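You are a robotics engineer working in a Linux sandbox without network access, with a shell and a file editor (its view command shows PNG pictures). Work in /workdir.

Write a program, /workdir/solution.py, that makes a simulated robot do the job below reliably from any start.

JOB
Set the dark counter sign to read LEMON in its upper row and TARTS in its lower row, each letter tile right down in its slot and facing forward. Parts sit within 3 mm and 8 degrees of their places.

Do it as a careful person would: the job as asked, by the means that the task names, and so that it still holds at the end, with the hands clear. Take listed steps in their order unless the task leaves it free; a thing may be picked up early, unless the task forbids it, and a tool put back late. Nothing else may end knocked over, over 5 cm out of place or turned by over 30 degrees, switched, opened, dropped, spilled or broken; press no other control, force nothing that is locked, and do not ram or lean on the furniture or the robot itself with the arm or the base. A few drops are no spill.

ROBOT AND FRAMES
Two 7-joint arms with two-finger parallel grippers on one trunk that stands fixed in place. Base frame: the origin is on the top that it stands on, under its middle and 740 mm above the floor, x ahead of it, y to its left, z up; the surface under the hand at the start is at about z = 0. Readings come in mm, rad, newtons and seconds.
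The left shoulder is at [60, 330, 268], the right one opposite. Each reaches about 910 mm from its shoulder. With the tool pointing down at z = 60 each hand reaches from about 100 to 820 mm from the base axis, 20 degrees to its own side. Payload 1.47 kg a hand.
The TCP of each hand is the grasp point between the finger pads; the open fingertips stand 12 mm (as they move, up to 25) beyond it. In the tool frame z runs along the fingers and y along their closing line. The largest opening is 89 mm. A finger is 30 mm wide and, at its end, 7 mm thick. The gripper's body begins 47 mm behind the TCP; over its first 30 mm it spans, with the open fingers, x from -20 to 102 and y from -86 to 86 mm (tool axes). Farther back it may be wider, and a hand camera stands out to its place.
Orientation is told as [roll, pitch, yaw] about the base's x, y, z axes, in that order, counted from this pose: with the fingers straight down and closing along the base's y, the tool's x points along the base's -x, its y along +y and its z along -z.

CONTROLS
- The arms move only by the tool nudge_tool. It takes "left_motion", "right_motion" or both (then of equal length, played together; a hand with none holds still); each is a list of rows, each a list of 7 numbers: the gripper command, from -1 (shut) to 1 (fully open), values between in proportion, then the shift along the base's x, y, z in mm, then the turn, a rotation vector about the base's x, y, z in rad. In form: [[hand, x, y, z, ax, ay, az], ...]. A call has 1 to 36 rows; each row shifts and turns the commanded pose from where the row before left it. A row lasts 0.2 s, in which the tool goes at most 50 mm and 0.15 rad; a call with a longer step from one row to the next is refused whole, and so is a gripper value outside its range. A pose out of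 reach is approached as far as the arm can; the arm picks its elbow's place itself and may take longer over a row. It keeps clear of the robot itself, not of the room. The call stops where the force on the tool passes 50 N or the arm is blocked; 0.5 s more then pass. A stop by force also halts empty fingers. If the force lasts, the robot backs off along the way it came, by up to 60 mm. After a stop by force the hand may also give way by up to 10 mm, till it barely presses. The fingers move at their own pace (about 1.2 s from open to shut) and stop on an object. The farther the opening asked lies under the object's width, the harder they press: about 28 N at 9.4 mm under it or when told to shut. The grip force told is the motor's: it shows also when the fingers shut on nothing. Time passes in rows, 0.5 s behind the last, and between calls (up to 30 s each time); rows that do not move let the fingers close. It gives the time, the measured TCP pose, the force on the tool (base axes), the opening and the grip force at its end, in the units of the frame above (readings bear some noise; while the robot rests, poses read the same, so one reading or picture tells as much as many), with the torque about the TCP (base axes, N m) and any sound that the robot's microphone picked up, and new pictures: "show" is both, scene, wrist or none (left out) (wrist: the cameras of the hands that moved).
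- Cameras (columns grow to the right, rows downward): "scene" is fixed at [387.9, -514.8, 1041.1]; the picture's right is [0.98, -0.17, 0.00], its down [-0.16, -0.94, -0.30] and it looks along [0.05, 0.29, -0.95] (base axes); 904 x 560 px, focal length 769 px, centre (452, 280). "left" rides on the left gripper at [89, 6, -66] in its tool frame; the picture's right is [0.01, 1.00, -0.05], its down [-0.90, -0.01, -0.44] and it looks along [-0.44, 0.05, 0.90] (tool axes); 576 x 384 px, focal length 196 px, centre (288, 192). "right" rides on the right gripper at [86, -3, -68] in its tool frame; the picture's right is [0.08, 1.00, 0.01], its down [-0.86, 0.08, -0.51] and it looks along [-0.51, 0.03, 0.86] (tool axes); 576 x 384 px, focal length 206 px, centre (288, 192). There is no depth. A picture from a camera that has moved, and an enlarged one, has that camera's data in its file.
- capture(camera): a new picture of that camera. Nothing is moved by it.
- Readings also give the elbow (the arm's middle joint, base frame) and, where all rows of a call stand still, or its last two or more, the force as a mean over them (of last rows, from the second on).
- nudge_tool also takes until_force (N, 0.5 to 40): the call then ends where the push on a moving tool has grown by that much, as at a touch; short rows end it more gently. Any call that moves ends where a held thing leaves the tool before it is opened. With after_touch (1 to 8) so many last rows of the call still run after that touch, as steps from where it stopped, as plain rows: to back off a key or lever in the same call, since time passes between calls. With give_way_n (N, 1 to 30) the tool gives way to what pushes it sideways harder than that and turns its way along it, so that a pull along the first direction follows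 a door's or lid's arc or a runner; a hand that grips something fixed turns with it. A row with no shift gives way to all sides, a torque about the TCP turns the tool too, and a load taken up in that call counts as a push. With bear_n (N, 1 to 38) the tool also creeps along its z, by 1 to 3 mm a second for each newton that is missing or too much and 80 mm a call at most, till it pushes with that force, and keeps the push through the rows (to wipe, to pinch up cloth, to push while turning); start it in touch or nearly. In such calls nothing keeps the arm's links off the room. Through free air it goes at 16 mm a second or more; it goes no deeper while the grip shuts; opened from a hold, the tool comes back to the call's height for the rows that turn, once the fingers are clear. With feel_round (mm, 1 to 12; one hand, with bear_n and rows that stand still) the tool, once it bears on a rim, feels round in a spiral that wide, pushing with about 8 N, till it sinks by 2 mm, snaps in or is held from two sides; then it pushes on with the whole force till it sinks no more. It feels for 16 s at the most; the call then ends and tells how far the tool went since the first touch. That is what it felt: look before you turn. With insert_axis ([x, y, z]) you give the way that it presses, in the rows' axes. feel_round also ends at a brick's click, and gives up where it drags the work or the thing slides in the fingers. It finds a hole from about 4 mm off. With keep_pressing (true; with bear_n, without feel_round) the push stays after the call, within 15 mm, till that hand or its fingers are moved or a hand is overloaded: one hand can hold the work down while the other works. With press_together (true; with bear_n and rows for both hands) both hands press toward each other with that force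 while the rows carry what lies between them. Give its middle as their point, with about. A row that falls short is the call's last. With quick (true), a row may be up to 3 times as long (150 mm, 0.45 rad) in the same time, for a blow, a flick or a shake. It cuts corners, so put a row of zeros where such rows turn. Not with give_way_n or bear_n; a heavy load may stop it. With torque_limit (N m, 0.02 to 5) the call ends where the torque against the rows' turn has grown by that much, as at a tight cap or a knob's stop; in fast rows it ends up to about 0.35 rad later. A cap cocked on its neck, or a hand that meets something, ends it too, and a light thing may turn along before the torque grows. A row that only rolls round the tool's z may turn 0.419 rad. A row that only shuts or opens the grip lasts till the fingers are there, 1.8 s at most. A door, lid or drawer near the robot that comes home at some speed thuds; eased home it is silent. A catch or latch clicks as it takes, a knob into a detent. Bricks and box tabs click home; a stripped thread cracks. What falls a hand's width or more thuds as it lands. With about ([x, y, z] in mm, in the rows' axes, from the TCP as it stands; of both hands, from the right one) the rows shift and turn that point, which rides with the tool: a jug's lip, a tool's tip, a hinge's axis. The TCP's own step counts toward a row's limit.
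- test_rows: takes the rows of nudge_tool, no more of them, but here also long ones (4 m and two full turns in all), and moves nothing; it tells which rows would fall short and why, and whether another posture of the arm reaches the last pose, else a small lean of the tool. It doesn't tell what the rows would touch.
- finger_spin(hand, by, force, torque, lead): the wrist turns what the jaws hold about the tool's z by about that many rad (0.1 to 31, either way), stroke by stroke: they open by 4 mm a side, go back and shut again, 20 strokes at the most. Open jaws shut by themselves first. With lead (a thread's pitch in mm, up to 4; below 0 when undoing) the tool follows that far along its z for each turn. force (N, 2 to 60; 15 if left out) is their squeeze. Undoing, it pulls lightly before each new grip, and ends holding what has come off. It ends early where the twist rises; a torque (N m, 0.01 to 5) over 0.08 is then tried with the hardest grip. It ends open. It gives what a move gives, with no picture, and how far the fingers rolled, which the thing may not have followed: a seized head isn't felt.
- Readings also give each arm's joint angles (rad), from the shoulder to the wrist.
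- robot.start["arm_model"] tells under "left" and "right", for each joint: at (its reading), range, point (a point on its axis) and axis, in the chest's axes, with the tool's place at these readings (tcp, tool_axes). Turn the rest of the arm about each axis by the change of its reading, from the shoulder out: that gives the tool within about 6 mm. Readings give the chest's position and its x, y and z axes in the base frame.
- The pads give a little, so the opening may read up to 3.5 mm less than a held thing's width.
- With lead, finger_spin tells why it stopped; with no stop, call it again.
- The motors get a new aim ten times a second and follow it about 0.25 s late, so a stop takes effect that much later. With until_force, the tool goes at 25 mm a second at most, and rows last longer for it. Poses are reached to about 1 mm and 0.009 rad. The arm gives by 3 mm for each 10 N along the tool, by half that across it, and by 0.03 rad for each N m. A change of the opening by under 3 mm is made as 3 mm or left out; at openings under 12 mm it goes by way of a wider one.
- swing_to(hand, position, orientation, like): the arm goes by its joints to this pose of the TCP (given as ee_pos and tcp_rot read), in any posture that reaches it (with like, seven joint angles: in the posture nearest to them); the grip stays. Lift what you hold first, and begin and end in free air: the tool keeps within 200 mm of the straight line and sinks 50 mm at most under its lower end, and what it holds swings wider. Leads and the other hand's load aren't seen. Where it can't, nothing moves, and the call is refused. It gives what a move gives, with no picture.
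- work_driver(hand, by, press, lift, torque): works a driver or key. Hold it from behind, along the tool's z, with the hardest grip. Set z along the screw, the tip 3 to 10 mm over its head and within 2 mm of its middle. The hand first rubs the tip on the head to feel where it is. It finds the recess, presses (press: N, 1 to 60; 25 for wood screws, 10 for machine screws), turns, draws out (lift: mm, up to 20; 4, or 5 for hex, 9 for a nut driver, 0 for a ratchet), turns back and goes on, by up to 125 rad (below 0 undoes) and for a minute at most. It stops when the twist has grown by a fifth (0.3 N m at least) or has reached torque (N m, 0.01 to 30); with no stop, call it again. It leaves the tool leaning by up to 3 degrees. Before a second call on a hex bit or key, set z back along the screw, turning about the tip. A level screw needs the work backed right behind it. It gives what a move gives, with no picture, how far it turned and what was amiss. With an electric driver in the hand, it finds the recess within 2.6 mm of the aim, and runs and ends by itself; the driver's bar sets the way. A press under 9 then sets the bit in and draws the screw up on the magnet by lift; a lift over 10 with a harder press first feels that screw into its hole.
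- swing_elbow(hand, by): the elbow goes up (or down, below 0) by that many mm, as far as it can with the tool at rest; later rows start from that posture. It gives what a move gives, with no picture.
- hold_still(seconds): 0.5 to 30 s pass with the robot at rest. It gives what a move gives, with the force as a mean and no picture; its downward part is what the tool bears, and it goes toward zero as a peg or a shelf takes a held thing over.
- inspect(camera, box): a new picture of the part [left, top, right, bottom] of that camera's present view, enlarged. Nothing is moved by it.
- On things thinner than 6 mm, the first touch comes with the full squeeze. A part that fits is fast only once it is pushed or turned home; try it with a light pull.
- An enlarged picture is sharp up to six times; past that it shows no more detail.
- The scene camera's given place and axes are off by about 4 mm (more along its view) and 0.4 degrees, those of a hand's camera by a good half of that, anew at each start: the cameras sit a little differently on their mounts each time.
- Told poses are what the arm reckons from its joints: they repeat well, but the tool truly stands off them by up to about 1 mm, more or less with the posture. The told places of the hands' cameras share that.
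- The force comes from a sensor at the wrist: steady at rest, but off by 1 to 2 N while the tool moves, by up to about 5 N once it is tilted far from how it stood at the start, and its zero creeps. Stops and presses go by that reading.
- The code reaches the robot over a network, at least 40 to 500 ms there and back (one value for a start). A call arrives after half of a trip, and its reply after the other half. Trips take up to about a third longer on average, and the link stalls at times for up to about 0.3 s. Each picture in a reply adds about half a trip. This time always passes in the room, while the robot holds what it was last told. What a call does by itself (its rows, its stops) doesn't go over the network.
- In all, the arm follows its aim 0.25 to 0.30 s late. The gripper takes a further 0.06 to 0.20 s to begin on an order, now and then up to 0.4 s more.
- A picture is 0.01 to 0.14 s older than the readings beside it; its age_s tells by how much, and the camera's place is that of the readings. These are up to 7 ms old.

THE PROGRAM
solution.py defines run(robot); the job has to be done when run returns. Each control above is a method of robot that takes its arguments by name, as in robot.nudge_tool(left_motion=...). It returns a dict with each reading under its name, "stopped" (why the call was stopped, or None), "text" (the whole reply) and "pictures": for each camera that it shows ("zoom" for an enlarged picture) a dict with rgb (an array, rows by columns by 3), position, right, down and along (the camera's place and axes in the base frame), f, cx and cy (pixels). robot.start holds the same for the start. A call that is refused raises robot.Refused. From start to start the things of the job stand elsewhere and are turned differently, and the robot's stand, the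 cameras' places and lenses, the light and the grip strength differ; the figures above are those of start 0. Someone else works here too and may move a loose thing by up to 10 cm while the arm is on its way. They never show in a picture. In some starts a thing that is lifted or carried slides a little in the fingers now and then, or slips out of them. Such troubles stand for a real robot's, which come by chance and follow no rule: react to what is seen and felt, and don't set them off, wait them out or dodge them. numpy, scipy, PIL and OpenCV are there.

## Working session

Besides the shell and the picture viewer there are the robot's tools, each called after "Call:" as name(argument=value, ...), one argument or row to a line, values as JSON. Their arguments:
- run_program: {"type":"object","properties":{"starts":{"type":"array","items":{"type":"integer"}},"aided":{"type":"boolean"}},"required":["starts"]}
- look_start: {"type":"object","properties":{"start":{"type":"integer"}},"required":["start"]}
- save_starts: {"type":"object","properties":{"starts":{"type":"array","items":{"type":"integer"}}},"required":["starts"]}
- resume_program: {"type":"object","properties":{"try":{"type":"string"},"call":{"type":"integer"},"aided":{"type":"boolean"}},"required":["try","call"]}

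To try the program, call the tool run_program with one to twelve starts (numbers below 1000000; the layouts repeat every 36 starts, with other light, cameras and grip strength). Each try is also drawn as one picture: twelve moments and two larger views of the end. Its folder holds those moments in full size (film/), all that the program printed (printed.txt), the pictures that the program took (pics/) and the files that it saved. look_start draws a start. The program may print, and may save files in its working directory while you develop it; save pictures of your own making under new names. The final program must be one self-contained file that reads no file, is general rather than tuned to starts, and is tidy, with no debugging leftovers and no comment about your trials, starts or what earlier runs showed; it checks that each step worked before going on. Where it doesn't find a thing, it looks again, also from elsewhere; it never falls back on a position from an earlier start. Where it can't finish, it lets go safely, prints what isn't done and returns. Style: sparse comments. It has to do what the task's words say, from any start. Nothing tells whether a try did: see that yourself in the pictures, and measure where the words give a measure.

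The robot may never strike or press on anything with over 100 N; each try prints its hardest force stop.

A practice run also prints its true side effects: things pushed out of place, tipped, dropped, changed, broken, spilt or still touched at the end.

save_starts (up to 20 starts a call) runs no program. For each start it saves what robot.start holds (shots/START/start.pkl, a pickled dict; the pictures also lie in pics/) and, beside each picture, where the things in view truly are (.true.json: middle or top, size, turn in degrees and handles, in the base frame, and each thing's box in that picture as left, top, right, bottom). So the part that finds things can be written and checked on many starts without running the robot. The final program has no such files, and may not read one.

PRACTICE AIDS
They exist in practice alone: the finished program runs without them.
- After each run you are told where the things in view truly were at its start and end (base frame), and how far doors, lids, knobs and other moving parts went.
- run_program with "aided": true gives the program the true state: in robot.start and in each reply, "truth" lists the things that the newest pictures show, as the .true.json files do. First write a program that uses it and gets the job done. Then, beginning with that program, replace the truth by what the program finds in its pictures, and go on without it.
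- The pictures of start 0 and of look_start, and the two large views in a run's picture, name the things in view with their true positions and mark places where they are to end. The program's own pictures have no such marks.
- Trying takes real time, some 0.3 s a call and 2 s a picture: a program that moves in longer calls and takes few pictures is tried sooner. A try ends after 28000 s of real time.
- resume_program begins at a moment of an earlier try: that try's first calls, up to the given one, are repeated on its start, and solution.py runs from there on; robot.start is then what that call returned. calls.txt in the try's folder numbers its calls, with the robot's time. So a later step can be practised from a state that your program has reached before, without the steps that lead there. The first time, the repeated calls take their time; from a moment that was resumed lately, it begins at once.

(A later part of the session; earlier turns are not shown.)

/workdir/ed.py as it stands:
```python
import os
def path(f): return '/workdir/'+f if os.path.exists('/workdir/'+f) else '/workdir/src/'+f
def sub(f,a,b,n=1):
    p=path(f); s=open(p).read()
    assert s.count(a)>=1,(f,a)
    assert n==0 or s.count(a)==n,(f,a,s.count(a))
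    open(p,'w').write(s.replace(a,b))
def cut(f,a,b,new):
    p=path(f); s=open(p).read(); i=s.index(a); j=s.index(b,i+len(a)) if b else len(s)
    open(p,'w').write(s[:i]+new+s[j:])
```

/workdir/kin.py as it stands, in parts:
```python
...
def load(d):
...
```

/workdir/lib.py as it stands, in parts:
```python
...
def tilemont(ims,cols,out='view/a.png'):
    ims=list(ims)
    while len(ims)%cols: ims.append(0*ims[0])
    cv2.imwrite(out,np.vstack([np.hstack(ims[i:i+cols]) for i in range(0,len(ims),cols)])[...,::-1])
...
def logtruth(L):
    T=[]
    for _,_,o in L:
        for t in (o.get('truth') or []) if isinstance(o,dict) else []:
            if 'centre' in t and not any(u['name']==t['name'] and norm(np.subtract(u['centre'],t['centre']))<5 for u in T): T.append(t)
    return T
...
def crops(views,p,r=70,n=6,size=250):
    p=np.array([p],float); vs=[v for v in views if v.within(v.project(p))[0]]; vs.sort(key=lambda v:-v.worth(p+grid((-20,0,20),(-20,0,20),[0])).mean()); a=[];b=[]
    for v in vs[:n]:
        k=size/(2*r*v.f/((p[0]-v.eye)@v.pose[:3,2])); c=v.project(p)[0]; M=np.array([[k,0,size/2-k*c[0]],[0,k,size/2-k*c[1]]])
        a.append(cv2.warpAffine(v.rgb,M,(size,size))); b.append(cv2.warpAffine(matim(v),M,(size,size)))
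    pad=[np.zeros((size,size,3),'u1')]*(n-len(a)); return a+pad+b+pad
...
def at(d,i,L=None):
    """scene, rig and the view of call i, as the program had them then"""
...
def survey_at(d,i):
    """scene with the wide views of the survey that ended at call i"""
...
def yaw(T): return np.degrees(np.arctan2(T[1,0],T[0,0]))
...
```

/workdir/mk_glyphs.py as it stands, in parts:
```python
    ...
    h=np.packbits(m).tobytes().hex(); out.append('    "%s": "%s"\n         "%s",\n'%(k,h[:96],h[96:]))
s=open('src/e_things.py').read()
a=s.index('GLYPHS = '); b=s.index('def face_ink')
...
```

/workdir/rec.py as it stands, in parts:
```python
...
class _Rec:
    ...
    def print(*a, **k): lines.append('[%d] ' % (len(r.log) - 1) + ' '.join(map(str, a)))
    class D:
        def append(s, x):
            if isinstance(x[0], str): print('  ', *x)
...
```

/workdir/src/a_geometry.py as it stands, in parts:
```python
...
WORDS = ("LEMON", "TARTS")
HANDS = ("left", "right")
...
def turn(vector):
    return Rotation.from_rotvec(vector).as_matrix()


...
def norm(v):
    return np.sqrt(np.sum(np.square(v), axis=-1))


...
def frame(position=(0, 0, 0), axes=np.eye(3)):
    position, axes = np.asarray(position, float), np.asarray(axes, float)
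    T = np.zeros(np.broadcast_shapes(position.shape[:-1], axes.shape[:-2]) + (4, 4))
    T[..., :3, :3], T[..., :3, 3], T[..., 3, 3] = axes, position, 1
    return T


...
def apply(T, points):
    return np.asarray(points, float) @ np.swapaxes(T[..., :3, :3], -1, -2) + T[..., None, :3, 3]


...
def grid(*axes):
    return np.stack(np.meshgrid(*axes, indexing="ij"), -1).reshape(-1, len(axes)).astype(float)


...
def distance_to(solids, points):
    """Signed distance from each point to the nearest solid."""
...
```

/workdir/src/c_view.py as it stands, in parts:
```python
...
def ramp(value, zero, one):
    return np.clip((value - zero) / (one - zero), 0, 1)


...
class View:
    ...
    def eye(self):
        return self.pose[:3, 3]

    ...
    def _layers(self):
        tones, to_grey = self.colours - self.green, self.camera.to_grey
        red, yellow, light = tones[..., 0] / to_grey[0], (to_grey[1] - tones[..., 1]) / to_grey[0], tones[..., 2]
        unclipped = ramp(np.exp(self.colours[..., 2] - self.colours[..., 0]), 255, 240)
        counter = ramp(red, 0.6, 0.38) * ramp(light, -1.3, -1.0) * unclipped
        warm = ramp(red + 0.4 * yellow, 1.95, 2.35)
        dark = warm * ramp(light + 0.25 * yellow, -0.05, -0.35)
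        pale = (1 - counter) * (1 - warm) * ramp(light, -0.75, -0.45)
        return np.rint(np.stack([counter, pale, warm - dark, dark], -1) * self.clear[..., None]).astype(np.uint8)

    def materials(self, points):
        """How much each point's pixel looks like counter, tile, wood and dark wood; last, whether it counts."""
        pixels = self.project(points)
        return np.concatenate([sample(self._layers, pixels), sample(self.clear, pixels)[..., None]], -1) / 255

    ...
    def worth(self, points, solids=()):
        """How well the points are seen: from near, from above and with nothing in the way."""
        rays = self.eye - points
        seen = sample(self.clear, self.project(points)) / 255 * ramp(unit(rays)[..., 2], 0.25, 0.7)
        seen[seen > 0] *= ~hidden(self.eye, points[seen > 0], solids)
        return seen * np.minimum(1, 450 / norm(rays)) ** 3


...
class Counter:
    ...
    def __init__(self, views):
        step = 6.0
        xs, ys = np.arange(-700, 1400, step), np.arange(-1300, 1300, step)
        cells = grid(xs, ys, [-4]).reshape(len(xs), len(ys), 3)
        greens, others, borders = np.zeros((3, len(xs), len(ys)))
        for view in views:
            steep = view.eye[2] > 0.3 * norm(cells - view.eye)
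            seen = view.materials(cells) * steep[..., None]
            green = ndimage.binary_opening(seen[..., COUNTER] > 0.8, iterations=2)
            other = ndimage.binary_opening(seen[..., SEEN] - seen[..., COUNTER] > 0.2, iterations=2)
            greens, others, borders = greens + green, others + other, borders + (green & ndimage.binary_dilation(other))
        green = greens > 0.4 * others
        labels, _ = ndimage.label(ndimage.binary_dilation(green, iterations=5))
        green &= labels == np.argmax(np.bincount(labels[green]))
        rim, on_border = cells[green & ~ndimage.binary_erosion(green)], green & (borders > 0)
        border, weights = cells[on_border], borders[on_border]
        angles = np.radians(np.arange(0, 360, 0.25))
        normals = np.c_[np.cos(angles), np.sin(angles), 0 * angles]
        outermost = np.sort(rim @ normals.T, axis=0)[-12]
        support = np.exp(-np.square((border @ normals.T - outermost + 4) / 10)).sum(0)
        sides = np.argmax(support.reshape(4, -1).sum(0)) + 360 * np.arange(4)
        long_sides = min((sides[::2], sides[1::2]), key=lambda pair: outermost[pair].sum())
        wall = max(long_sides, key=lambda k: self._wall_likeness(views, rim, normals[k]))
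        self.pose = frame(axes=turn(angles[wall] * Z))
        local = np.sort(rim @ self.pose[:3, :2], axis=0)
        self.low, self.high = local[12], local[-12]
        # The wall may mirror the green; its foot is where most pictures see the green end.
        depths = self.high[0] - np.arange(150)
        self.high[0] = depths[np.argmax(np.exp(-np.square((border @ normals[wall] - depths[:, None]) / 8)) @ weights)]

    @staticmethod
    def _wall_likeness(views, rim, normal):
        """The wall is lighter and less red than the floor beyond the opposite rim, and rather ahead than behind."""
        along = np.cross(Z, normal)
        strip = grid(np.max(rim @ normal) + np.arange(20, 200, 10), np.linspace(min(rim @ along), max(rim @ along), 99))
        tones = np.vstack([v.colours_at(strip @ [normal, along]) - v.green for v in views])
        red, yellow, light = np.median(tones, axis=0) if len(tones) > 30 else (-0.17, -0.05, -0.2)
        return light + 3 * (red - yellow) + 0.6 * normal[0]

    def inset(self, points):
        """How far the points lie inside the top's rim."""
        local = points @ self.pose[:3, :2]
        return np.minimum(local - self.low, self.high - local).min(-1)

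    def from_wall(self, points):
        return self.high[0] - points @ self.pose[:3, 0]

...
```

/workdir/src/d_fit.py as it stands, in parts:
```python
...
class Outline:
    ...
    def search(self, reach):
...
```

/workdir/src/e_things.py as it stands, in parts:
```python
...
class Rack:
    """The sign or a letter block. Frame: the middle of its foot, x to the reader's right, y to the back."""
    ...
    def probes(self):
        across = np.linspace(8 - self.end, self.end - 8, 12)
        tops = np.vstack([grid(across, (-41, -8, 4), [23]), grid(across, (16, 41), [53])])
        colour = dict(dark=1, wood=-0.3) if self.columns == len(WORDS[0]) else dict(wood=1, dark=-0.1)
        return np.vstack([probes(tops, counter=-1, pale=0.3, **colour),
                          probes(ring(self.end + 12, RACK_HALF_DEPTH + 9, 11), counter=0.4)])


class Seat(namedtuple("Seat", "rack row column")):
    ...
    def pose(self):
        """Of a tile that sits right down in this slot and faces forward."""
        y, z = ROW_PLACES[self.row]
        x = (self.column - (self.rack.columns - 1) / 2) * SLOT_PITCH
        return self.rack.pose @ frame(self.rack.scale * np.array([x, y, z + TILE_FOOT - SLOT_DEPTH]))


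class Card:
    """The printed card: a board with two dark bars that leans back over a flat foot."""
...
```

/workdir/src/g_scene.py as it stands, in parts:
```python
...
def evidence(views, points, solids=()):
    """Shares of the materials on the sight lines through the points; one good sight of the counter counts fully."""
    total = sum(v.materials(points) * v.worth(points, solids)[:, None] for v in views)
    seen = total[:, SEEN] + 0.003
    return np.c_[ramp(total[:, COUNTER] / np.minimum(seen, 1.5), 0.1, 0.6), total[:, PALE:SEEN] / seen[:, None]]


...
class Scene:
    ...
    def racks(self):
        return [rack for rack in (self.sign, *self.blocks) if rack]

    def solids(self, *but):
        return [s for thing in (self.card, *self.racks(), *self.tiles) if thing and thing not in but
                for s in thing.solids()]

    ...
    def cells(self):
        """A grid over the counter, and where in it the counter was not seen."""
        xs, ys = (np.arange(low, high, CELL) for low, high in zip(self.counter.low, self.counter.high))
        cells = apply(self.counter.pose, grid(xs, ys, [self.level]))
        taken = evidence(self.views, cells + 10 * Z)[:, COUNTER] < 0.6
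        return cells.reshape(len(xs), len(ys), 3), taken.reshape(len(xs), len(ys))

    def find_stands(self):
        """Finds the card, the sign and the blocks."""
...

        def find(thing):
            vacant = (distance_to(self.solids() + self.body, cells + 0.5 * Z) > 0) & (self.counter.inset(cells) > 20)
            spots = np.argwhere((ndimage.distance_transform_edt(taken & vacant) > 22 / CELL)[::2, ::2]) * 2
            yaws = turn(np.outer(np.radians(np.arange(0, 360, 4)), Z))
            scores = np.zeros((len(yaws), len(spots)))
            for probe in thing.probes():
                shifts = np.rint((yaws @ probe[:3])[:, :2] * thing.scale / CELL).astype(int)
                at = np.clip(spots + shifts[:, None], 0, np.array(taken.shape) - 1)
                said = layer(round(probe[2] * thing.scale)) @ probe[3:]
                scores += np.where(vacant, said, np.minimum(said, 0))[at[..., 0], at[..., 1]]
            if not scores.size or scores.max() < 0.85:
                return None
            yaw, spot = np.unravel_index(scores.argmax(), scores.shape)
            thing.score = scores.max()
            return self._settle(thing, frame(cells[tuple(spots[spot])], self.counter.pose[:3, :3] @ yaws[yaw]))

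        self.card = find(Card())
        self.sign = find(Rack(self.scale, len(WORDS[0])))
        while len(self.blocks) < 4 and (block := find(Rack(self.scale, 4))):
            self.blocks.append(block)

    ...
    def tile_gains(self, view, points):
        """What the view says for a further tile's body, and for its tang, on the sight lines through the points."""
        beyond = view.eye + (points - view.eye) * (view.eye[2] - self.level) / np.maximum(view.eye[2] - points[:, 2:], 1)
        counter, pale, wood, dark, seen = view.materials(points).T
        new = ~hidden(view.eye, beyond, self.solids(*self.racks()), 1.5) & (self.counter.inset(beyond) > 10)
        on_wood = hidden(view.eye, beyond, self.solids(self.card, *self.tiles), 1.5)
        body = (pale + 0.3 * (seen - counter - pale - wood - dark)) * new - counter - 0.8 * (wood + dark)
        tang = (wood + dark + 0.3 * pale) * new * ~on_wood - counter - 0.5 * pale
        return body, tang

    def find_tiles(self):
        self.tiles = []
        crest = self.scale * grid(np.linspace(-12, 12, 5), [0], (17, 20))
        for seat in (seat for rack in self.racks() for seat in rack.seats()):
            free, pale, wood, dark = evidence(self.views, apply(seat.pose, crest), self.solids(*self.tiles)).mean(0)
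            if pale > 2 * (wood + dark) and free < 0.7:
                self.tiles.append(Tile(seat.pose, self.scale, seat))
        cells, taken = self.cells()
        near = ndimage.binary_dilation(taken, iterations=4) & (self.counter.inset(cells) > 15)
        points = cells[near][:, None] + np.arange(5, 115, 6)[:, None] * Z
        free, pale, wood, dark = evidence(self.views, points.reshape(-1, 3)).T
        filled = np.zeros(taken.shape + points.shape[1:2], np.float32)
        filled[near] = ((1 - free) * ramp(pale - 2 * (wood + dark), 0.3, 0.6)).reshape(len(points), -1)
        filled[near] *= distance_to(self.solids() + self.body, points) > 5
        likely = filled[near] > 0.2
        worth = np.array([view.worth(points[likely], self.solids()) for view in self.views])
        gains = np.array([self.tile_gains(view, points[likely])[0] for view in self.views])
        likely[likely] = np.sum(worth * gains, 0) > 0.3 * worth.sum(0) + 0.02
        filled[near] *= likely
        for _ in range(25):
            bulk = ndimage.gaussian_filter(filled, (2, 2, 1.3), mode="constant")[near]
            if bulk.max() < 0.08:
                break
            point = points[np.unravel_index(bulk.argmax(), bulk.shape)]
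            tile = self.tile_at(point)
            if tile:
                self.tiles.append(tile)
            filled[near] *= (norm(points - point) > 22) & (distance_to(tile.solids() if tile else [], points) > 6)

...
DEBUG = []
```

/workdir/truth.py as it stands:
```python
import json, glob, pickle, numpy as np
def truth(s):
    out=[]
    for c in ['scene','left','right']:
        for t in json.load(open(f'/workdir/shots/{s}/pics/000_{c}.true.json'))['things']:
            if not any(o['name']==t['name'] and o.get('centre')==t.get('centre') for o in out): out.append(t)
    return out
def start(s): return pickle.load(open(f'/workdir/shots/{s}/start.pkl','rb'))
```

```bash
cd /workdir && export OMP_NUM_THREADS=1 OPENBLAS_NUM_THREADS=1 && cat > e1.py <<'E'
from ed import *
cut('src/c_view.py','''        tones, to_grey = self.colours - self.green''','''        pale = (1 - counter)''','''        tones, to_grey = self.colours - self.green, self.camera.to_grey
        red, yellow, light = -tones[..., 0], tones[..., 1] - to_grey[1], tones[..., 2]
        unclipped = ramp(np.exp(self.colours[..., 2] - self.colours[..., 0]), 255, 240)
        counter = ramp(-red / to_grey[0], 0.6, 0.38) * ramp(light, -1.3, -1.0) * unclipped
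        warm = ramp(red + 0.7 * to_grey[0] + 0.4 * yellow, 0.16, 0.21)
        dark = warm * ramp(light + 2 * yellow, 0, -0.27)
''')
sub('src/g_scene.py','''            if not scores.size or scores.max() < 0.85:
''','''            DEBUG.append(("score", type(thing).__name__, getattr(thing, "columns", ""), round(scores.max(initial=0), 2)))
            if not scores.size or scores.max() < 0.85:
''')
E
PYTHONPATH=. python3 e1.py
cat > t_score.py <<'E'
exec(open('lib.py').read())
import sys,re,os
def cmp(poses,T,scale):
    C=np.array([P[:3,3]-6*scale*P[:3,2] for P in poses]); TT=np.array([t['centre'] for t in T]); D=norm(C[:,None]-TT)
    return 'n%d'%len(C),[(TT[j].tolist(),T[j]['tilt'],round(D[:,j].min())) for j in np.flatnonzero(D.min(0)>4)],[C[j].round().tolist() for j in np.flatnonzero(D.min(1)>25)]
def quick(s,t,r): t.pose=r; return t
Scene._settle=quick
for d in sys.argv[1:]:
    if not os.path.exists(d+'/out.txt') or not os.path.exists(d+'/states.pkl'): continue
    m=re.search(r'\[(\d+)\] (surveyed|Trying)',open(d+'/out.txt').read())
    if not m: continue
    i=int(m[1]); _,s0,_,_=at(d,i+1); st,sc,rig=survey_at(d,i); res=''
    if s0.tiles:
        sc.sign,sc.blocks,sc.card=s0.sign,s0.blocks,s0.card
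        T=logtruth([st.L[v.i] for v in sc.views if hasattr(v,'i')]); T=[t for t in T if 'tile' in t['name'] and t['centre'][2]<110]
        sc.find_tiles(); a,b=cmp([t.pose for t in s0.tiles],T,sc.scale),cmp([t.pose for t in sc.tiles],T,sc.scale)
        res=' '.join(map(str,(*a,'NEW',*(b if a!=b else '='))))
    sc.level,sc.scale=-5.,.97
    for h in HANDS: rig.cameras[h].error=np.zeros(6)
    DEBUG.clear(); sc.find_stands()
    print(d[5:],*[x[1][0]+str(x[2])+':%.2f'%x[3] for x in DEBUG],res,flush=True)
E
(python3 t_score.py runs/029* runs/030* runs/028* > /tmp/a.txt 2>&1 & python3 t_score.py runs/019* runs/02[0-7]* >/tmp/b.txt 2>&1; wait); cat /tmp/a.txt /tmp/b.txt
```

```text
029_start25 C:1.25 R5:1.29 R4:1.20 R4:1.20 R4:0.00 n14 [] [] NEW =
029_start26 C:1.22 R5:1.30 R4:1.25 R4:1.24 R4:0.25 n16 [] [[658.0, 615.0, 26.0], [686.0, 632.0, 26.0]] NEW n15 [] [[659.0, 611.0, 26.0]]
029_start27 C:1.22 R5:1.18 R4:1.25 R4:1.18 R4:0.24 n14 [] [] NEW =
029_start28 C:1.29 R5:0.94 R4:1.20 R4:1.19 R4:0.19 n14 [] [] NEW =
029_start30 C:1.24 R5:1.23 R4:1.21 R4:1.13 R4:0.00 n14 [] [] NEW =
029_start31 C:1.25 R5:1.36 R4:1.08 R4:1.06 R4:0.34 n14 [] [] NEW =
030_start32 C:1.21 R5:1.09 R4:1.24 R4:1.14 R4:0.52 n16 [] [[487.0, -855.0, 17.0], [453.0, -897.0, 7.0]] NEW n15 [] [[484.0, -858.0, 16.0]]
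030_start34 C:1.24 R5:1.18 R4:1.19 R4:1.17 R4:1.14 R4:1.14 n13 [([75.0, -167.0, 19.0], 0, 102)] [] NEW =
030_start35 C:1.24 R5:0.98 R4:1.10 R4:1.02 R4:0.76 
030_start52 C:1.23 R5:1.33 R4:1.22 R4:1.10 R4:0.15 n14 [] [] NEW =
030_start61 C:1.16 R5:1.37 R4:1.19 R4:1.16 R4:0.00 n15 [] [[-47.0, 371.0, 15.0]] NEW n14 [] []
030_start69 C:1.26 R5:1.34 R4:1.28 R4:1.10 R4:0.06 n14 [] [] NEW =
028_start15 C:1.23 R5:1.27 R4:1.27 R4:1.19 R4:0.55 n14 [] [] NEW =
028_start16 C:1.30 R5:1.25 R4:1.23 R4:1.21 R4:0.00 n13 [([142.0, -10.0, 35.0], 0, 61), ([174.0, 90.0, 65.0], 0, 8)] [] NEW n9 [([164.0, 135.0, 65.0], 0, 91), ([184.0, 46.0, 65.0], 0, 80), ([142.0, -10.0, 35.0], 0, 13), ([122.0, 79.0, 35.0], 0, 91), ([194.0, 1.0, 65.0], 0, 67), ([174.0, 90.0, 65.0], 0, 112)] []
028_start19 C:1.26 R5:1.36 R4:1.17 R4:1.15 R4:0.12 n14 [] [] NEW =
028_start22 C:1.14 R5:1.14 R4:1.07 R4:1.05 R4:0.31 n14 [] [] NEW =
028_start23 C:1.25 R5:1.37 R4:1.20 R4:1.14 R4:0.00 n14 [] [] NEW =
028_start24 C:1.26 R5:1.11 R4:1.16 R4:1.13 R4:0.00 n14 [] [] NEW =
020_start0 C:1.28 R5:1.30 R4:1.21 R4:1.12 R4:0.32 n14 [] [] NEW =
020_start1 C:1.30 R5:1.32 R4:1.28 R4:1.22 R4:0.23 n14 [] [] NEW =
020_start29 C:1.28 R5:1.09 R4:1.19 R4:1.08 R4:0.20 n15 [] [[-12.0, 288.0, 7.0]] NEW n14 [] []
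021_start0 C:1.21 R5:1.27 R4:1.14 R4:1.13 R4:0.13 n14 [] [] NEW =
021_start1 C:1.28 R5:1.33 R4:1.26 R4:1.20 R4:0.00 n14 [] [] NEW =
021_start2 C:1.29 R5:1.35 R4:1.24 R4:1.06 R4:0.00 n14 [] [] NEW =
021_start29 C:1.27 R5:1.11 R4:1.23 R4:1.07 R4:0.19 n14 [] [] NEW =
022_start15 C:1.23 R5:1.33 R4:1.17 R4:1.15 R4:0.29 n14 [] [] NEW =
022_start17 C:1.25 R5:1.24 R4:1.14 R4:1.11 R4:0.00 n14 [] [] NEW =
022_start18 C:1.20 R5:1.34 R4:1.25 R4:1.15 R4:0.00 n14 [] [] NEW =
022_start21 C:1.29 R5:1.33 R4:1.25 R4:1.22 R4:0.10 n14 [] [] NEW =
022_start5 C:1.27 R5:1.32 R4:1.26 R4:1.24 R4:0.00 n14 [] [] NEW =
022_start9 C:1.32 R5:1.28 R4:1.20 R4:1.14 R4:0.00 n14 [] [] NEW =
023_start17 C:1.22 R5:1.23 R4:1.13 R4:1.03 R4:0.00 n16 [] [[406.0, -731.0, 27.0], [487.0, -738.0, 1.0]] NEW n16 [] [[486.0, -739.0, 1.0], [399.0, -726.0, 15.0]]
023_start18 C:1.16 R5:1.32 R4:1.25 R4:1.15 R4:0.03 n14 [] [] NEW =
023_start4 C:1.08 R5:1.32 R4:1.28 R4:1.10 R4:0.41 n14 [] [] NEW =
023_start6 C:1.24 R5:1.29 R4:1.15 R4:1.03 R4:0.00 n14 [] [] NEW =
023_start9 C:1.18 R5:1.27 R4:1.18 R4:1.16 R4:0.28 n14 [] [] NEW =
024_start10 C:1.19 R5:1.33 R4:1.23 R4:1.18 R4:0.00 n14 [] [] NEW =
024_start11 C:1.22 R5:1.27 R4:1.25 R4:1.22 R4:0.38 n14 [] [] NEW =
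024_start20 C:1.26 R5:1.33 R4:1.23 R4:1.19 R4:0.00 n14 [([111.0, 186.0, 25.0], 0, 4), ([257.0, -410.0, 64.0], 0, 6), ([276.0, -494.0, 64.0], 0, 5), ([285.0, -536.0, 64.0], 0, 5), ([266.0, -452.0, 64.0], 0, 6)] [] NEW n14 [([89.0, -412.0, 25.0], 0, 6), ([111.0, 186.0, 25.0], 0, 4), ([257.0, -410.0, 64.0], 0, 6), ([276.0, -494.0, 64.0], 0, 5), ([285.0, -536.0, 64.0], 0, 5), ([266.0, -452.0, 64.0], 0, 6)] []
024_start3 C:1.19 R5:1.26 R4:1.13 R4:1.10 R4:0.33 n14 [] [] NEW =
024_start7 C:1.31 R5:1.25 R4:1.10 R4:1.05 R4:0.30 n14 [([145.0, 84.0, 61.0], 0, 4), ([95.0, 157.0, 61.0], 0, 5), ([553.0, -290.0, 61.0], 0, 5), ([472.0, -254.0, 61.0], 0, 4), ([512.0, -272.0, 61.0], 0, 4), ([593.0, -307.0, 61.0], 0, 5), ([170.0, 47.0, 61.0], 0, 4), ([120.0, 120.0, 61.0], 0, 4)] [] NEW =
024_start8 C:1.23 R5:1.29 R4:1.19 R4:1.14 R4:0.14 n20 [([524.0, -302.0, 24.0], 0, 117), ([64.0, 83.0, 24.0], 0, 79)] [[492.0, 388.0, 13.0], [432.0, 455.0, 13.0], [378.0, 519.0, -2.0], [553.0, 319.0, 13.0], [334.0, 566.0, 13.0], [614.0, 252.0, 13.0], [677.0, 181.0, 13.0], [258.0, 637.0, 3.0]] NEW n20 [] [[495.0, 385.0, 13.0], [409.0, 480.0, 13.0], [362.0, 532.0, 13.0], [614.0, 252.0, 13.0], [550.0, 322.0, 13.0], [676.0, 181.0, 13.0]]
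027_start11 C:1.26 R5:1.27 R4:1.25 R4:1.16 R4:0.00 n14 [] [] NEW =
027_start12 C:1.30 R5:1.26 R4:1.18 R4:1.06 R4:0.00 n14 [] [] NEW =
027_start13 C:1.32 R5:1.15 R4:1.23 R4:1.17 R4:0.11 n14 [] [] NEW =
027_start14 C:1.27 R5:1.33 R4:1.26 R4:1.17 R4:0.19 n14 [] [] NEW =
027_start20 C:1.15 R5:1.33 R4:1.23 R4:1.21 R4:0.34 n14 [] [] NEW =
027_start7 C:1.25 R5:1.24 R4:1.20 R4:1.12 R4:0.60 
```

```bash
cd /workdir && export OMP_NUM_THREADS=1 OPENBLAS_NUM_THREADS=1 && cat > t_34.py <<'E'
exec(open('lib.py').read())
ims=[]
for d,i,p,r in (('runs/029_start28',85,(245,-201,30),170),('runs/030_start34',69,(530,-1000,10),300),('runs/030_start34',69,(75,-167,20),90)):
    st,sc,rig=survey_at(d,i); print(d,yaw(sc.counter.pose),sc.counter.low,sc.counter.high,sc.counter.inset(np.array(p)))
    ims+=crops(sc.views,p,r=r,n=6,size=240)
for d,i in (('runs/030_start32',104),('runs/030_start35',72),('runs/030_start61',97),('runs/030_start69',73)):
    st,sc,rig,_=at(d,i+1); print(d,yaw(sc.counter.pose),sc.counter.low,sc.counter.high)
tilemont(ims,6)
E
python3 t_34.py
```

```text
runs/029_start28 14.499999999999998 [-263.17 -961.74] [590.15 375.91] 403.2759468237796
runs/030_start34 -0.7500000000000182 [ -160.07 -1080.85] [685.5  402.31] 87.87177499910285
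runs/030_start34 -0.7500000000000182 [ -160.07 -1080.85] [685.5  402.31] 237.2532694012706
runs/030_start32 42.5 [-340.95 -983.25] [520.93 379.8 ]
runs/030_start35 42.0 [-251.1  -991.68] [591.81 336.45]
runs/030_start61 87.5 [ -400.4 -1035.6] [460.52 321.05]
runs/030_start69 12.499999999999998 [-250.96 -964.07] [609.85 386.12]
```

View /workdir/view/a.png

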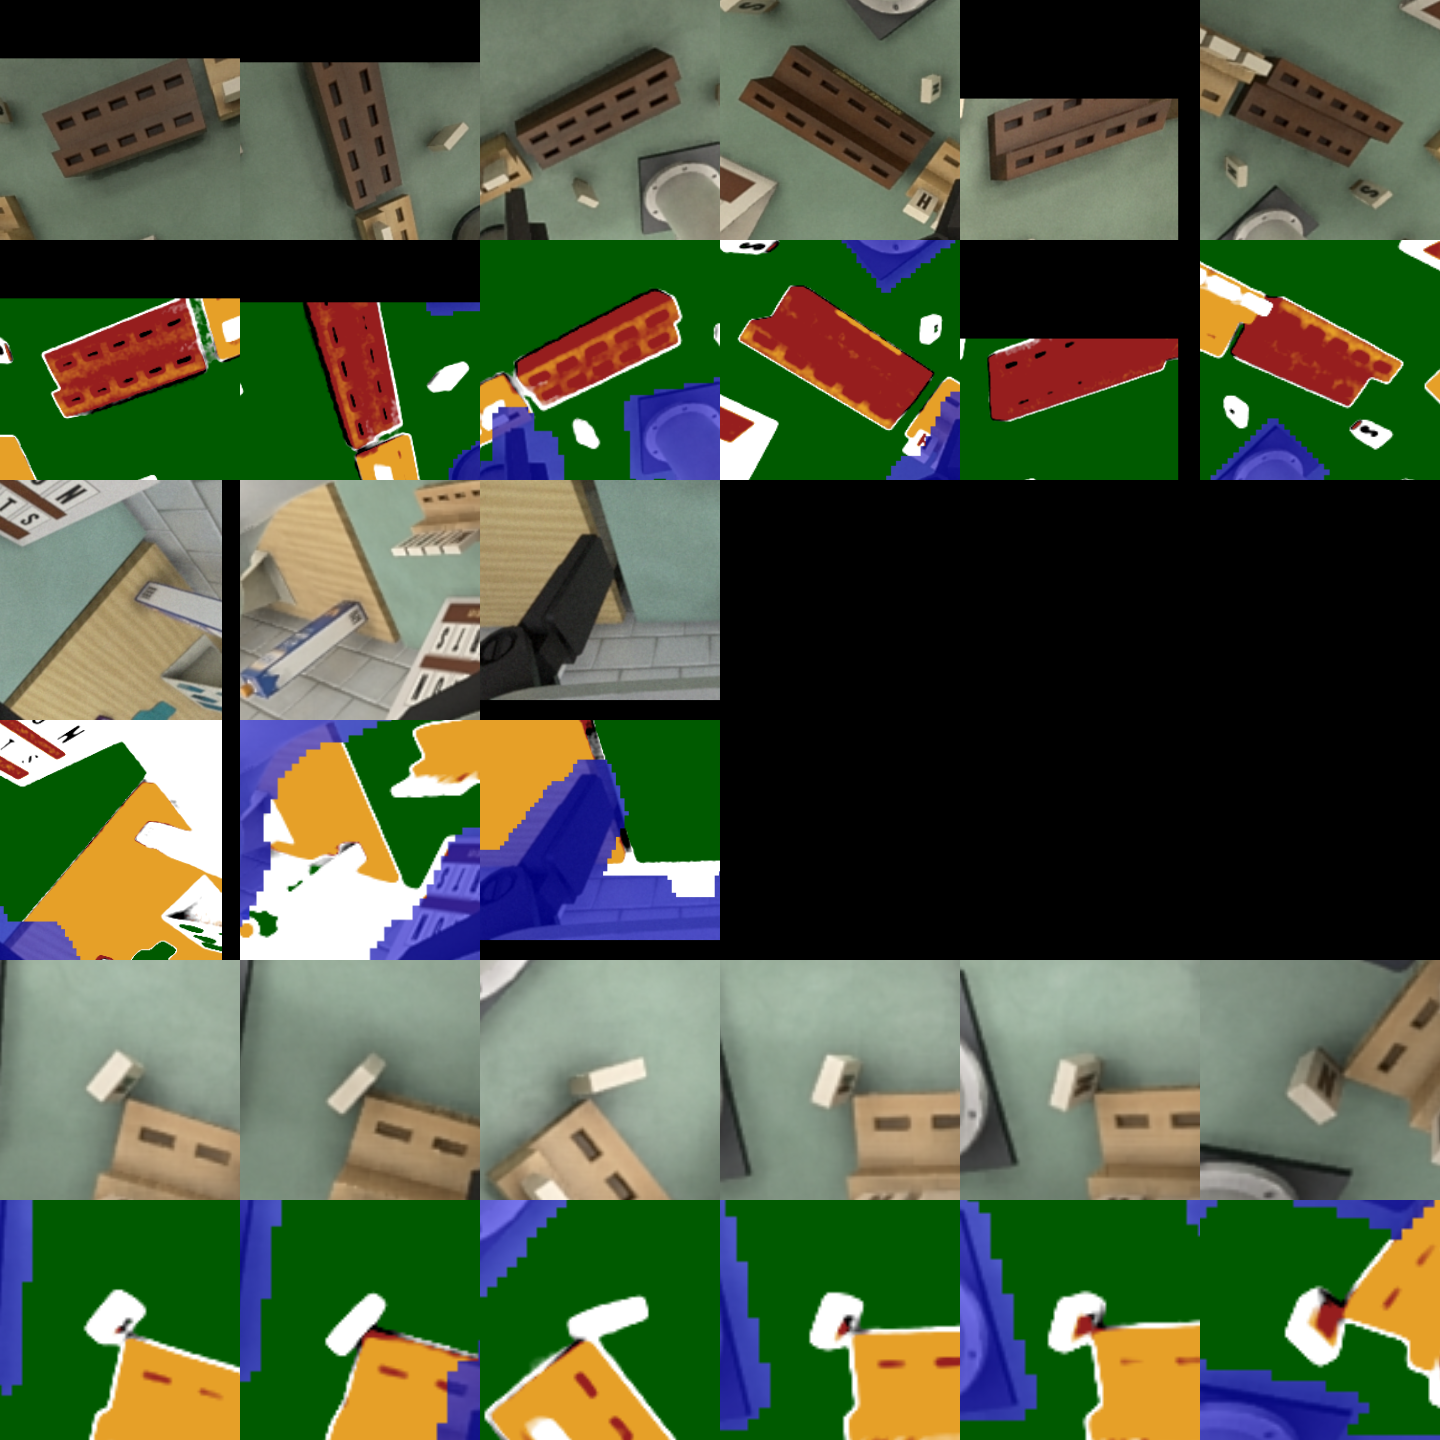

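```bash
cd /workdir && export OMP_NUM_THREADS=1 OPENBLAS_NUM_THREADS=1 && cat > t_col3.py <<'E'
import pickle,numpy as np
np.set_printoptions(precision=3,suppress=True,linewidth=200)
R={**pickle.load(open('/tmp/c1.pkl','rb')),**pickle.load(open('/tmp/c2.pkl','rb'))}
R={d.split('start')[1]:v for d,v in R.items()}
rows=[(d+h[0],g,D) for d,v in R.items() for h,(g,D) in v.items() if len(D)==4]
ramp=lambda v,a,b:np.clip((v-a)/(b-a),0,1)
def F(g,t): return np.c_[-t[:,0]+.7*g[0],t[:,1]-g[1],t[:,2]]
from scipy.optimize import minimize
def stats(w,a,b,n1,n2):
    return np.array([[ramp(F(g,D[n])@w,a,b).mean() for n in n1]+[1-ramp(F(g,D[n])@w,a,b).mean() for n in n2] for _,g,D in rows])
def show(*a): s=stats(*a); print(a[:3],'mean',s.mean(0),'min',s.min(0),'p5',np.percentile(s,5,axis=0))
A=(['sign'],['block'])
show((0,2,1),0,-.27,*A)
r=minimize(lambda p:np.mean((1-stats((p[0],p[1],1),p[2]+.1,p[2]-.1,*A))**2),[0,2,-.1],method='Nelder-Mead'); print(r.x)
for w,c in (((-2,2,1),-.5),((-2,2,1),-.45),((-3,3,1),-.55),((-1.5,2,1),-.35)): show(w,c+.1,c-.1,*A)
B=(['sign','block'],['top','back'])
show((1,.4,0),.16,.21,*B)
r=minimize(lambda p:np.mean((1-stats((1,p[0],p[1]),p[2]-.025,p[2]+.025,*B))**2),[.4,-.02,.185],method='Nelder-Mead'); print(r.x)
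show((1,r.x[0],r.x[1]),r.x[2]-.025,r.x[2]+.025,*B); show((1,.2,0),.145,.195,*B);show((1,.1,0),.13,.18,*B)
E
python3 t_col3.py; cat > t_34b.py <<'E'
exec(open('lib.py').read())
d,i='runs/030_start34',69
_,s0,_,_=at(d,i+1); st,sc,rig=survey_at(d,i); sc.sign,sc.blocks,sc.card=s0.sign,s0.blocks,s0.card
for r in sc.racks(): print(r.pose[:3,3],yaw(r.pose))
DEBUG.clear(); sc.find_tiles()
for x in DEBUG: print(x[0].round(),[(a,float(b)) for a,b in x[1][:3]],x[2])
E
python3 t_34b.py
```

```text
((0, 2, 1), 0, -0.27) mean [0.977 0.968] min [0.748 0.582] p5 [0.854 0.905]
[-17.745  14.624  -2.236]
((-2, 2, 1), -0.4, -0.6) mean [0.998 0.948] min [0.944 0.561] p5 [0.989 0.823]
((-2, 2, 1), -0.35, -0.55) mean [0.999 0.93 ] min [0.944 0.553] p5 [0.999 0.773]
((-3, 3, 1), -0.45000000000000007, -0.65) mean [0.999 0.967] min [0.944 0.558] p5 [0.999 0.873]
((-1.5, 2, 1), -0.24999999999999997, -0.44999999999999996) mean [0.999 0.934] min [0.944 0.557] p5 [0.998 0.796]
((1, 0.4, 0), 0.16, 0.21) mean [0.967 1.    1.    0.922] min [0.73  0.978 0.996 0.666] p5 [0.903 1.    1.    0.758]
[ 0.082 -0.019  0.169]
((1, np.float64(0.08162869526792299), np.float64(-0.018926414482510676)), np.float64(0.14379223546763972), np.float64(0.1937922354676397)) mean [0.989 0.991 1.    0.968] min [0.871 0.891 0.999 0.743] p5 [0.959 0.955 1.    0.88 ]
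((1, 0.2, 0), 0.145, 0.195) mean [0.982 0.999 1.    0.949] min [0.822 0.965 0.997 0.735] p5 [0.941 0.995 1.    0.838]
((1, 0.1, 0), 0.13, 0.18) mean [0.993 0.999 1.    0.938] min [0.903 0.96  0.997 0.738] p5 [0.97  0.993 1.    0.826]
[ 322.36 -274.77   -8.85] 94.41321973307376
[ 268.24 -523.25   -8.85] -85.48097623798904
[144.75 -72.56  -8.85] -96.52408413506053
[ 333.38 -967.53   -8.85] 8.480356654120047
[  65.16 -978.62   -8.85] 179.0447556714476
[ 125. -563.   26.] [(2223, 0.71), (2137, 0.69), (1680, 0.56)] [1.25 0.96 0.94]
[ 145. -503.   26.] [(4331, 0.68), (3750, 0.7), (3124, 0.5)] [1.23 1.18]
[ 239. -388.   32.] [(6590, 0.67), (5634, 0.66), (5010, 0.51)] [1.27 1.22 0.92 0.87]
[174. 129.  32.] [(5066, 0.68), (4734, 0.64), (4577, 0.65)] [1.41 0.92 1.38 0.84]
```

```bash
cd /workdir && export OMP_NUM_THREADS=1 OPENBLAS_NUM_THREADS=1 && cat > t_34c.py <<'E'
exec(open('lib.py').read())
d,i='runs/030_start34',69
_,s0,_,_=at(d,i+1); st,sc,rig=survey_at(d,i); sc.sign,sc.blocks,sc.card=s0.sign,s0.blocks,s0.card
print(open(d+'/out.txt').readline(),[c.error for c in rig.cameras.values()])
P=frame((75,-167,25),turn(np.radians(149)*Z)); pts=apply(P,grid((-12,-6,0,6,12),(-3,0,3),(-16,-8,0,8,16)))
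print(evidence(sc.views,pts).mean(0), distance_to(sc.solids()+sc.body,pts).min())
bad=[]
for v in sc.views:
    w=v.worth(pts).mean()
    if w>0: print(getattr(v,'i',0),v.camera.name,v.eye.round(),round(w,2),round(v.worth(pts,sc.solids()).mean(),2),v.materials(pts).mean(0)); bad.append((w*v.materials(pts).mean(0)[0],v))
bad.sort(key=lambda b:-b[0])
tilemont(crops([b[1] for b in bad[:6]],(75,-167,25),r=70,n=6,size=220),6)
E
python3 t_34c.py
```

```text
[69] calibrated [0.85 1.   1.   0.87 0.94 1.   0.97 1.   1.   0.94 1.   1.  ] [ 322.2 -274.9   -8.8] 234.3 [0.5 0.8 0.8 1.2 1.2 1. ]
 [array([0., 0., 0., 0., 0., 0.]), array([ 3.58,  3.21, -1.98,  0.  ,  0.  ,  0.  ]), array([-0.5 ,  3.36, -2.85,  0.  ,  0.  , -0.  ])]
[0.   0.76 0.06 0.16] 8.532149027176128
6 left [551. -37. 320.] 0.2 0.2 [0.   0.71 0.   0.   0.71]
14 left [ 80. -67. 395.] 1.0 1.0 [0.   0.93 0.   0.02 1.  ]
18 left [177. 190. 387.] 0.64 0.64 [0.   0.48 0.16 0.34 1.  ]
20 left [ 21.  98. 382.] 0.98 0.98 [0.   0.49 0.14 0.36 1.  ]
24 left [ -42. -103.  371.] 1.0 1.0 [0. 1. 0. 0. 1.]
28 left [ 191. -256.  396.] 1.0 1.0 [0. 1. 0. 0. 1.]
32 left [ 74. -39. 401.] 1.0 1.0 [0.   0.84 0.04 0.08 1.  ]
34 left [114. 141. 367.] 0.92 0.92 [0.   0.54 0.13 0.32 1.  ]
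36 left [ 96. 192. 392.] 0.67 0.67 [0.   0.53 0.08 0.38 1.  ]
40 right [-133. -297.  387.] 0.39 0.39 [0.   0.39 0.   0.   0.39]
42 left [ 43.  25. 363.] 1.0 1.0 [0.   0.68 0.08 0.23 1.  ]
```

```bash
cd /workdir && export OMP_NUM_THREADS=1 OPENBLAS_NUM_THREADS=1 && cat > e1.py <<'E'
from ed import *
cut('src/c_view.py','''        red, yellow, light = -tones''','''        pale = (1 - counter)''','''        red, yellow, light = 0.7 * to_grey[0] - tones[..., 0], tones[..., 1] - to_grey[1], tones[..., 2]
        unclipped = ramp(np.exp(self.colours[..., 2] - self.colours[..., 0]), 255, 240)
        counter = ramp(tones[..., 0] / to_grey[0], 0.6, 0.38) * ramp(light, -1.3, -1.0) * unclipped
        warm = ramp(red + 0.2 * yellow, 0.145, 0.195)
        dark = warm * ramp(light + 3 * (yellow - red), -0.5, -0.7)
''')
sub('src/g_scene.py','ramp(pale - 2 * (wood + dark), 0.3, 0.6)','ramp(pale - 1.5 * wood - 0.7 * dark, 0.25, 0.55)')
sub('src/g_scene.py','''        body = (pale + 0.3 * (seen - counter - pale - wood - dark)) * new - counter - 0.8 * (wood + dark)
''','''        ink = seen - counter - pale - wood - dark
        body = (pale + 0.3 * ink) * new - counter - 0.8 * wood - np.where(on_wood, 0.8, 0.4) * dark
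''')
sub('src/c_view.py','''        local = np.sort(rim @ self.pose[:3, :2], axis=0)
        self.low, self.high = local[12], local[-12]
''','''        self.low, self.high = np.transpose([self._extent(cells[green] @ axis) for axis in self.pose[:3, :2].T])
''')
sub('src/c_view.py','''    @staticmethod
    def _wall_likeness''','''    @staticmethod
    def _extent(values):
        """The range of the values, without small groups that stand apart."""
        values = np.sort(values)[12::12]
        groups = np.split(values, 1 + np.flatnonzero(np.diff(values) > 10))
        return np.concatenate([group for group in groups if len(group) > 0.03 * max(map(len, groups))])[[0, -1]]

    @staticmethod
    def _wall_likeness''')
sub('src/g_scene.py','''        def find(thing):''','''        def find(thing, least):''')
sub('src/g_scene.py','''scores.max() < 0.85''','''scores.max() < least''')
sub('src/g_scene.py','''find(Card())''','''find(Card(), 0.8)''')
sub('src/g_scene.py','''find(Rack(self.scale, len(WORDS[0])))''','''find(Rack(self.scale, len(WORDS[0])), 0.5)''')
sub('src/g_scene.py','''find(Rack(self.scale, 4))''','''find(Rack(self.scale, 4), 0.8)''')
E
PYTHONPATH=. python3 e1.py
sed -i "s/^    if s0.tiles:/    rig.now=st.L[0][2]; V=[rig.view('scene',st.L[0][2]['pictures']['scene'])]+sc.views; c0=sc.counter; c7=Counter(V[:7]); sc.counter=Counter(V); cc=[np.r_[c.low-c0.low,c.high-c0.high].round().astype(int).tolist() for c in (c7,sc.counter)]\n    if s0.tiles:/; s/,res,flush/,*cc,res,flush/; s/res=' '.join(map(str,(\*a,'NEW',\*(b if a!=b else '='))))/res=' '.join(map(str,b))[:150]/" t_score.py
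(python3 t_score.py runs/029* runs/030* runs/028* runs/021* > /tmp/a.txt 2>&1 & python3 t_score.py runs/02[2-7]* >/tmp/b.txt 2>&1; wait); cat /tmp/a.txt /tmp/b.txt
```

```text
029_start25 C:1.24 R5:1.25 R4:1.22 R4:1.21 R4:0.00 [-1, 2, 6, 2] [0, 3, 5, 4] n14 [] []
029_start26 C:1.26 R5:1.36 R4:1.26 R4:1.23 R4:0.27 [1, 10, 0, -2] [3, 8, 0, 15] n18 [] [[69.0, 860.0, 24.0], [327.0, 823.0, 16.0], [668.0, 611.0, 31.0], [1.0, 871.0, 26.0]]
029_start27 C:1.22 R5:1.27 R4:1.27 R4:1.17 R4:0.21 [7, -1, 1, -1] [0, 2, -1, 0] n14 [] []
029_start28 C:1.25 R5:1.05 R4:1.15 R4:1.03 R4:0.21 [7, 0, -2, -2] [3, 0, -2, -3] n14 [] []
029_start30 C:1.20 R5:1.31 R4:1.22 R4:1.15 R4:0.00 [2, 0, 1, 1] [1, -2, 0, -2] n14 [] []
029_start31 C:1.28 R5:1.38 R4:1.04 R4:0.78 [-4, 6, 0, -1] [3, 4, -1, -3] n14 [] []
030_start32 C:1.19 R5:1.09 R4:1.21 R4:1.19 R4:0.51 [5, 18, 2, 5] [8, 18, 2, 2] n14 [] []
030_start34 C:1.24 R5:1.18 R4:1.20 R4:1.17 R4:0.26 [-3, 121, 8, 4] [0, 121, 3, 3] n15 [] [[-60.0, -936.0, 9.0]]
030_start35 C:1.24 R5:0.97 R4:1.09 R4:1.01 R4:0.76 [-19, 7, 1, 2] [0, 0, 0, 1] 
030_start52 C:1.26 R5:1.32 R4:1.18 R4:1.08 R4:0.14 [1, 0, 1, 6] [1, 0, 1, 2] n14 [] []
030_start61 C:1.16 R5:1.35 R4:1.23 R4:1.19 R4:0.00 [-8, 6, 0, 5] [-2, 6, 0, -4] n15 [] [[-48.0, 371.0, 15.0]]
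030_start69 C:1.24 R5:1.36 R4:1.25 R4:1.14 R4:0.00 [2, 9, 5, 8] [5, 9, 3, 8] n14 [] []
028_start15 C:1.23 R5:1.30 R4:1.26 R4:1.20 R4:0.54 [-2, 0, -11, -1] [0, 1, -11, -6] n14 [] []
028_start16 C:1.32 R5:1.37 R4:1.20 R4:1.20 R4:0.00 [5, 4, 3, -1] [4, 6, 3, -1] n9 [([164.0, 135.0, 65.0], 0, 91), ([184.0, 46.0, 65.0], 0, 81), ([142.0, -10.0, 35.0], 0, 13), ([122.0, 79.0, 35.0], 0, 91), ([194.0, 1.0, 65.0], 0, 
028_start19 C:1.30 R5:1.38 R4:1.16 R4:1.15 R4:0.17 [-4, 0, -2, 6] [-3, -2, 2, 4] n14 [] []
028_start22 C:1.03 R5:1.15 R4:1.10 R4:1.05 R4:0.26 [1, 3, -4, -4] [5, 2, -4, -4] n14 [] []
028_start23 C:1.23 R5:1.37 R4:1.20 R4:1.16 R4:0.00 [0, 2, 1, 1] [3, 0, 2, 0] n14 [] []
028_start24 C:1.27 R5:1.14 R4:1.16 R4:1.12 R4:0.00 [-6, 0, 1, 1] [0, -5, 0, 4] n14 [] []
021_start0 C:1.22 R5:1.36 R4:1.14 R4:1.10 R4:0.22 [4, 2, 1, 0] [4, -5, 3, 0] n14 [] []
021_start1 C:1.30 R5:1.26 R4:1.24 R4:1.19 R4:0.00 [2, 11, 1, -2] [3, 1, 1, 2] n14 [] []
021_start2 C:1.29 R5:1.29 R4:1.17 R4:1.09 R4:0.00 [-2, 2, -1, -2] [-2, 2, -4, -4] n14 [] []
021_start29 C:1.20 R5:1.05 R4:1.18 R4:1.06 R4:0.19 [8, 1, 6, -1] [3, 4, -2, -1] n14 [] []
022_start15 C:1.23 R5:1.27 R4:1.19 R4:1.16 R4:0.22 [16, 12, -5, -6] [11, 13, -9, -9] n14 [] []
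022_start17 C:1.27 R5:1.27 R4:1.17 R4:1.10 R4:0.16 [1, 1, 1, -1] [15, 2, 2, -1] n14 [] []
022_start18 C:1.23 R5:1.29 R4:1.24 R4:1.15 R4:0.00 [1, 27, 0, -4] [2, 18, -1, -6] n14 [] []
022_start21 C:1.29 R5:1.36 R4:1.22 R4:1.21 R4:0.09 [2, 8, 1, -1] [2, 0, 1, -1] n14 [] []
022_start5 C:1.25 R5:1.33 R4:1.25 R4:1.20 R4:0.00 [0, -1, 2, -4] [4, 0, 4, -1] n14 [] []
022_start9 C:1.30 R5:1.32 R4:1.21 R4:1.15 R4:0.00 [10, 12, -3, -15] [10, 12, -4, -15] n14 [] []
023_start17 C:1.22 R5:1.25 R4:1.17 R4:1.04 R4:0.00 [0, -1, 1, -2] [6, -2, 0, -2] n16 [] [[487.0, -739.0, 1.0], [402.0, -720.0, 1.0]]
023_start18 C:1.20 R5:1.29 R4:1.21 R4:1.16 R4:0.00 [1, 27, -1, -4] [2, 17, -1, -3] n14 [] []
023_start4 C:1.07 R5:1.26 R4:1.28 R4:1.14 R4:0.42 [0, -2, 2, 1] [0, -4, 2, 0] n14 [] []
023_start6 C:1.24 R5:1.29 R4:1.17 R4:1.04 R4:0.00 [8, 1, 1, 4] [8, 2, 1, -2] n14 [] []
023_start9 C:1.20 R5:1.33 R4:1.21 R4:1.18 R4:0.23 [9, 13, -5, -15] [9, 12, -4, -16] n14 [] []
024_start10 C:1.22 R5:1.29 R4:1.22 R4:1.21 R4:0.00 [6, 3, -5, -9] [5, 6, -7, -2] n14 [] []
024_start11 C:1.18 R5:1.24 R4:1.25 R4:1.21 R4:0.38 [1, 1, 0, -5] [7, 3, 0, -5] n14 [] []
024_start20 C:1.26 R5:1.35 R4:1.22 R4:1.20 R4:0.00 [4, 5, -1, -5] [3, 5, -1, -5] n14 [([111.0, 186.0, 25.0], 0, 4), ([257.0, -410.0, 64.0], 0, 6), ([276.0, -494.0, 64.0], 0, 5), ([285.0, -536.0, 64.0], 0, 5), ([266.0, -452.0, 64.0]
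024_start3 C:1.20 R5:1.33 R4:1.14 R4:1.09 R4:0.30 [2, 1, -3, -1] [0, 1, -2, -1] n14 [] []
024_start7 C:1.26 R5:1.23 R4:1.11 R4:1.07 R4:0.34 [2, 4, 3, 10] [0, 6, 3, 5] n14 [([145.0, 84.0, 61.0], 0, 4), ([95.0, 157.0, 61.0], 0, 5), ([553.0, -290.0, 61.0], 0, 5), ([472.0, -254.0, 61.0], 0, 4), ([512.0, -272.0, 61.0], 0
024_start8 C:1.29 R5:1.39 R4:1.18 R4:1.17 R4:0.07 [1, 2, -37, -7] [3, 2, -37, -8] n14 [] []
027_start11 C:1.20 R5:1.31 R4:1.25 R4:1.14 R4:0.00 [-8, -13, 4, -1] [1, -9, 3, 1] n14 [] []
027_start12 C:1.24 R5:1.22 R4:1.22 R4:1.07 R4:0.00 [0, 4, 0, 5] [-4, -2, 0, 6] n14 [] []
027_start13 C:1.34 R5:1.34 R4:1.21 R4:1.15 R4:0.13 [5, 6, 1, 3] [2, 1, 2, -1] n14 [] []
027_start14 C:1.29 R5:1.35 R4:1.26 R4:1.19 R4:0.21 [-1, -2, 5, 9] [-1, -2, 5, 8] n14 [] []
027_start20 C:1.14 R5:1.36 R4:1.22 R4:1.17 R4:0.32 [0, 4, 0, -1] [0, 1, 0, 2] n14 [] []
027_start7 C:1.24 R5:1.22 R4:1.14 R4:1.12 R4:0.64 [2, -15, 5, 3] [-2, -1, 4, 2] 
```

```bash
cd /workdir && cat > e1.py <<'E'
from ed import *
sub('src/e_things.py','dict(wood=1, dark=-0.1)','dict(wood=1, dark=0.6)')
sub('src/g_scene.py','iterations=4) & (self.counter.inset(cells) > 15)','iterations=4) & (self.counter.inset(cells) > 25)')
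E
PYTHONPATH=. python3 e1.py; cat build.sh rec.py
```

```text
cd /workdir; cat src/*.py rec.py > solution.py; python3 -c "import ast;ast.parse(open('solution.py').read())"; python3 -m pyflakes solution.py 2>/dev/null | head


# ---- development recorder
_run = run
class _Rec:
    def __init__(s, robot):
        s._r = robot; s.setter = None; s.states = {}; s.log = []; s.start = robot.start; s.Refused = robot.Refused; s._add('start', {}, robot.start)
    def _add(s, name, k, o):
        if isinstance(o, dict):
            o = dict(o); o['pictures'] = {c: {**p, 'rgb': cv2.imencode('.png', np.asarray(p['rgb']))[1]} for c, p in o.get('pictures', {}).items()}
        s.log.append((name, k, o))
        if s.setter and name in ('inspect', 'capture'): s.states[len(s.log) - 1] = _state(s.setter)
    def __getattr__(s, name):
        def f(**k):
            try: o = getattr(s._r, name)(**k)
            except s._r.Refused as e:
                s._add(name, k, str(e)); raise
            s._add(name, k, o); return o
        return f
def _state(S):
    scene, rig = S.scene, S.rig
    return dict(tiles=[(t.pose,t.letter,t.seat and (scene.racks().index(t.seat.rack),*t.seat[1:])) for t in scene.tiles],racks=[r.pose for r in scene.racks()],card=scene.card and (scene.card.pose,scene.card.scale),clutter=scene.clutter,level=scene.level,scale=scene.scale,counter=vars(scene.counter),errors={h:rig.cameras[h].error for h in HANDS},grey={h:c.to_grey for h,c in rig.cameras.items()},held={h:t and t.pose for h,t in rig.held.items()})
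def run(robot):
    import pickle, time, traceback, builtins
    global print
    r = _Rec(robot); t = time.time(); lines = []
    def print(*a, **k): lines.append('[%d] ' % (len(r.log) - 1) + ' '.join(map(str, a)))
    class D:
        def append(s, x):
            if isinstance(x[0], str): print('  ', *x)
    globals()['DEBUG'] = D()
    _S = Setter.__init__
    def init(s, robot): _S(s, robot); r.setter = s
    Setter.__init__ = init
    try: _run(r)
    except Exception: print(traceback.format_exc())
    pickle.dump(r.log, open('log.pkl', 'wb')); r.states[len(r.log)] = _state(r.setter); pickle.dump(r.states, open('states.pkl', 'wb'))
    print('calls', len(r.log), 'pics', sum(len(o['pictures']) for _, _, o in r.log if isinstance(o, dict)), 'real %.0f' % (time.time() - t), 'cpu %.0f' % time.process_time(), 'MB', __import__('resource').getrusage(0).ru_maxrss // 1024)
    open('out.txt', 'w').write('\n'.join(lines) + '\n'); builtins.print('\n'.join(l[:150] if 'Traceback' not in l else l[-400:] for l in lines if not any(w in l for w in (']    ', 'carry', 'calibrated')))[-900:])
```

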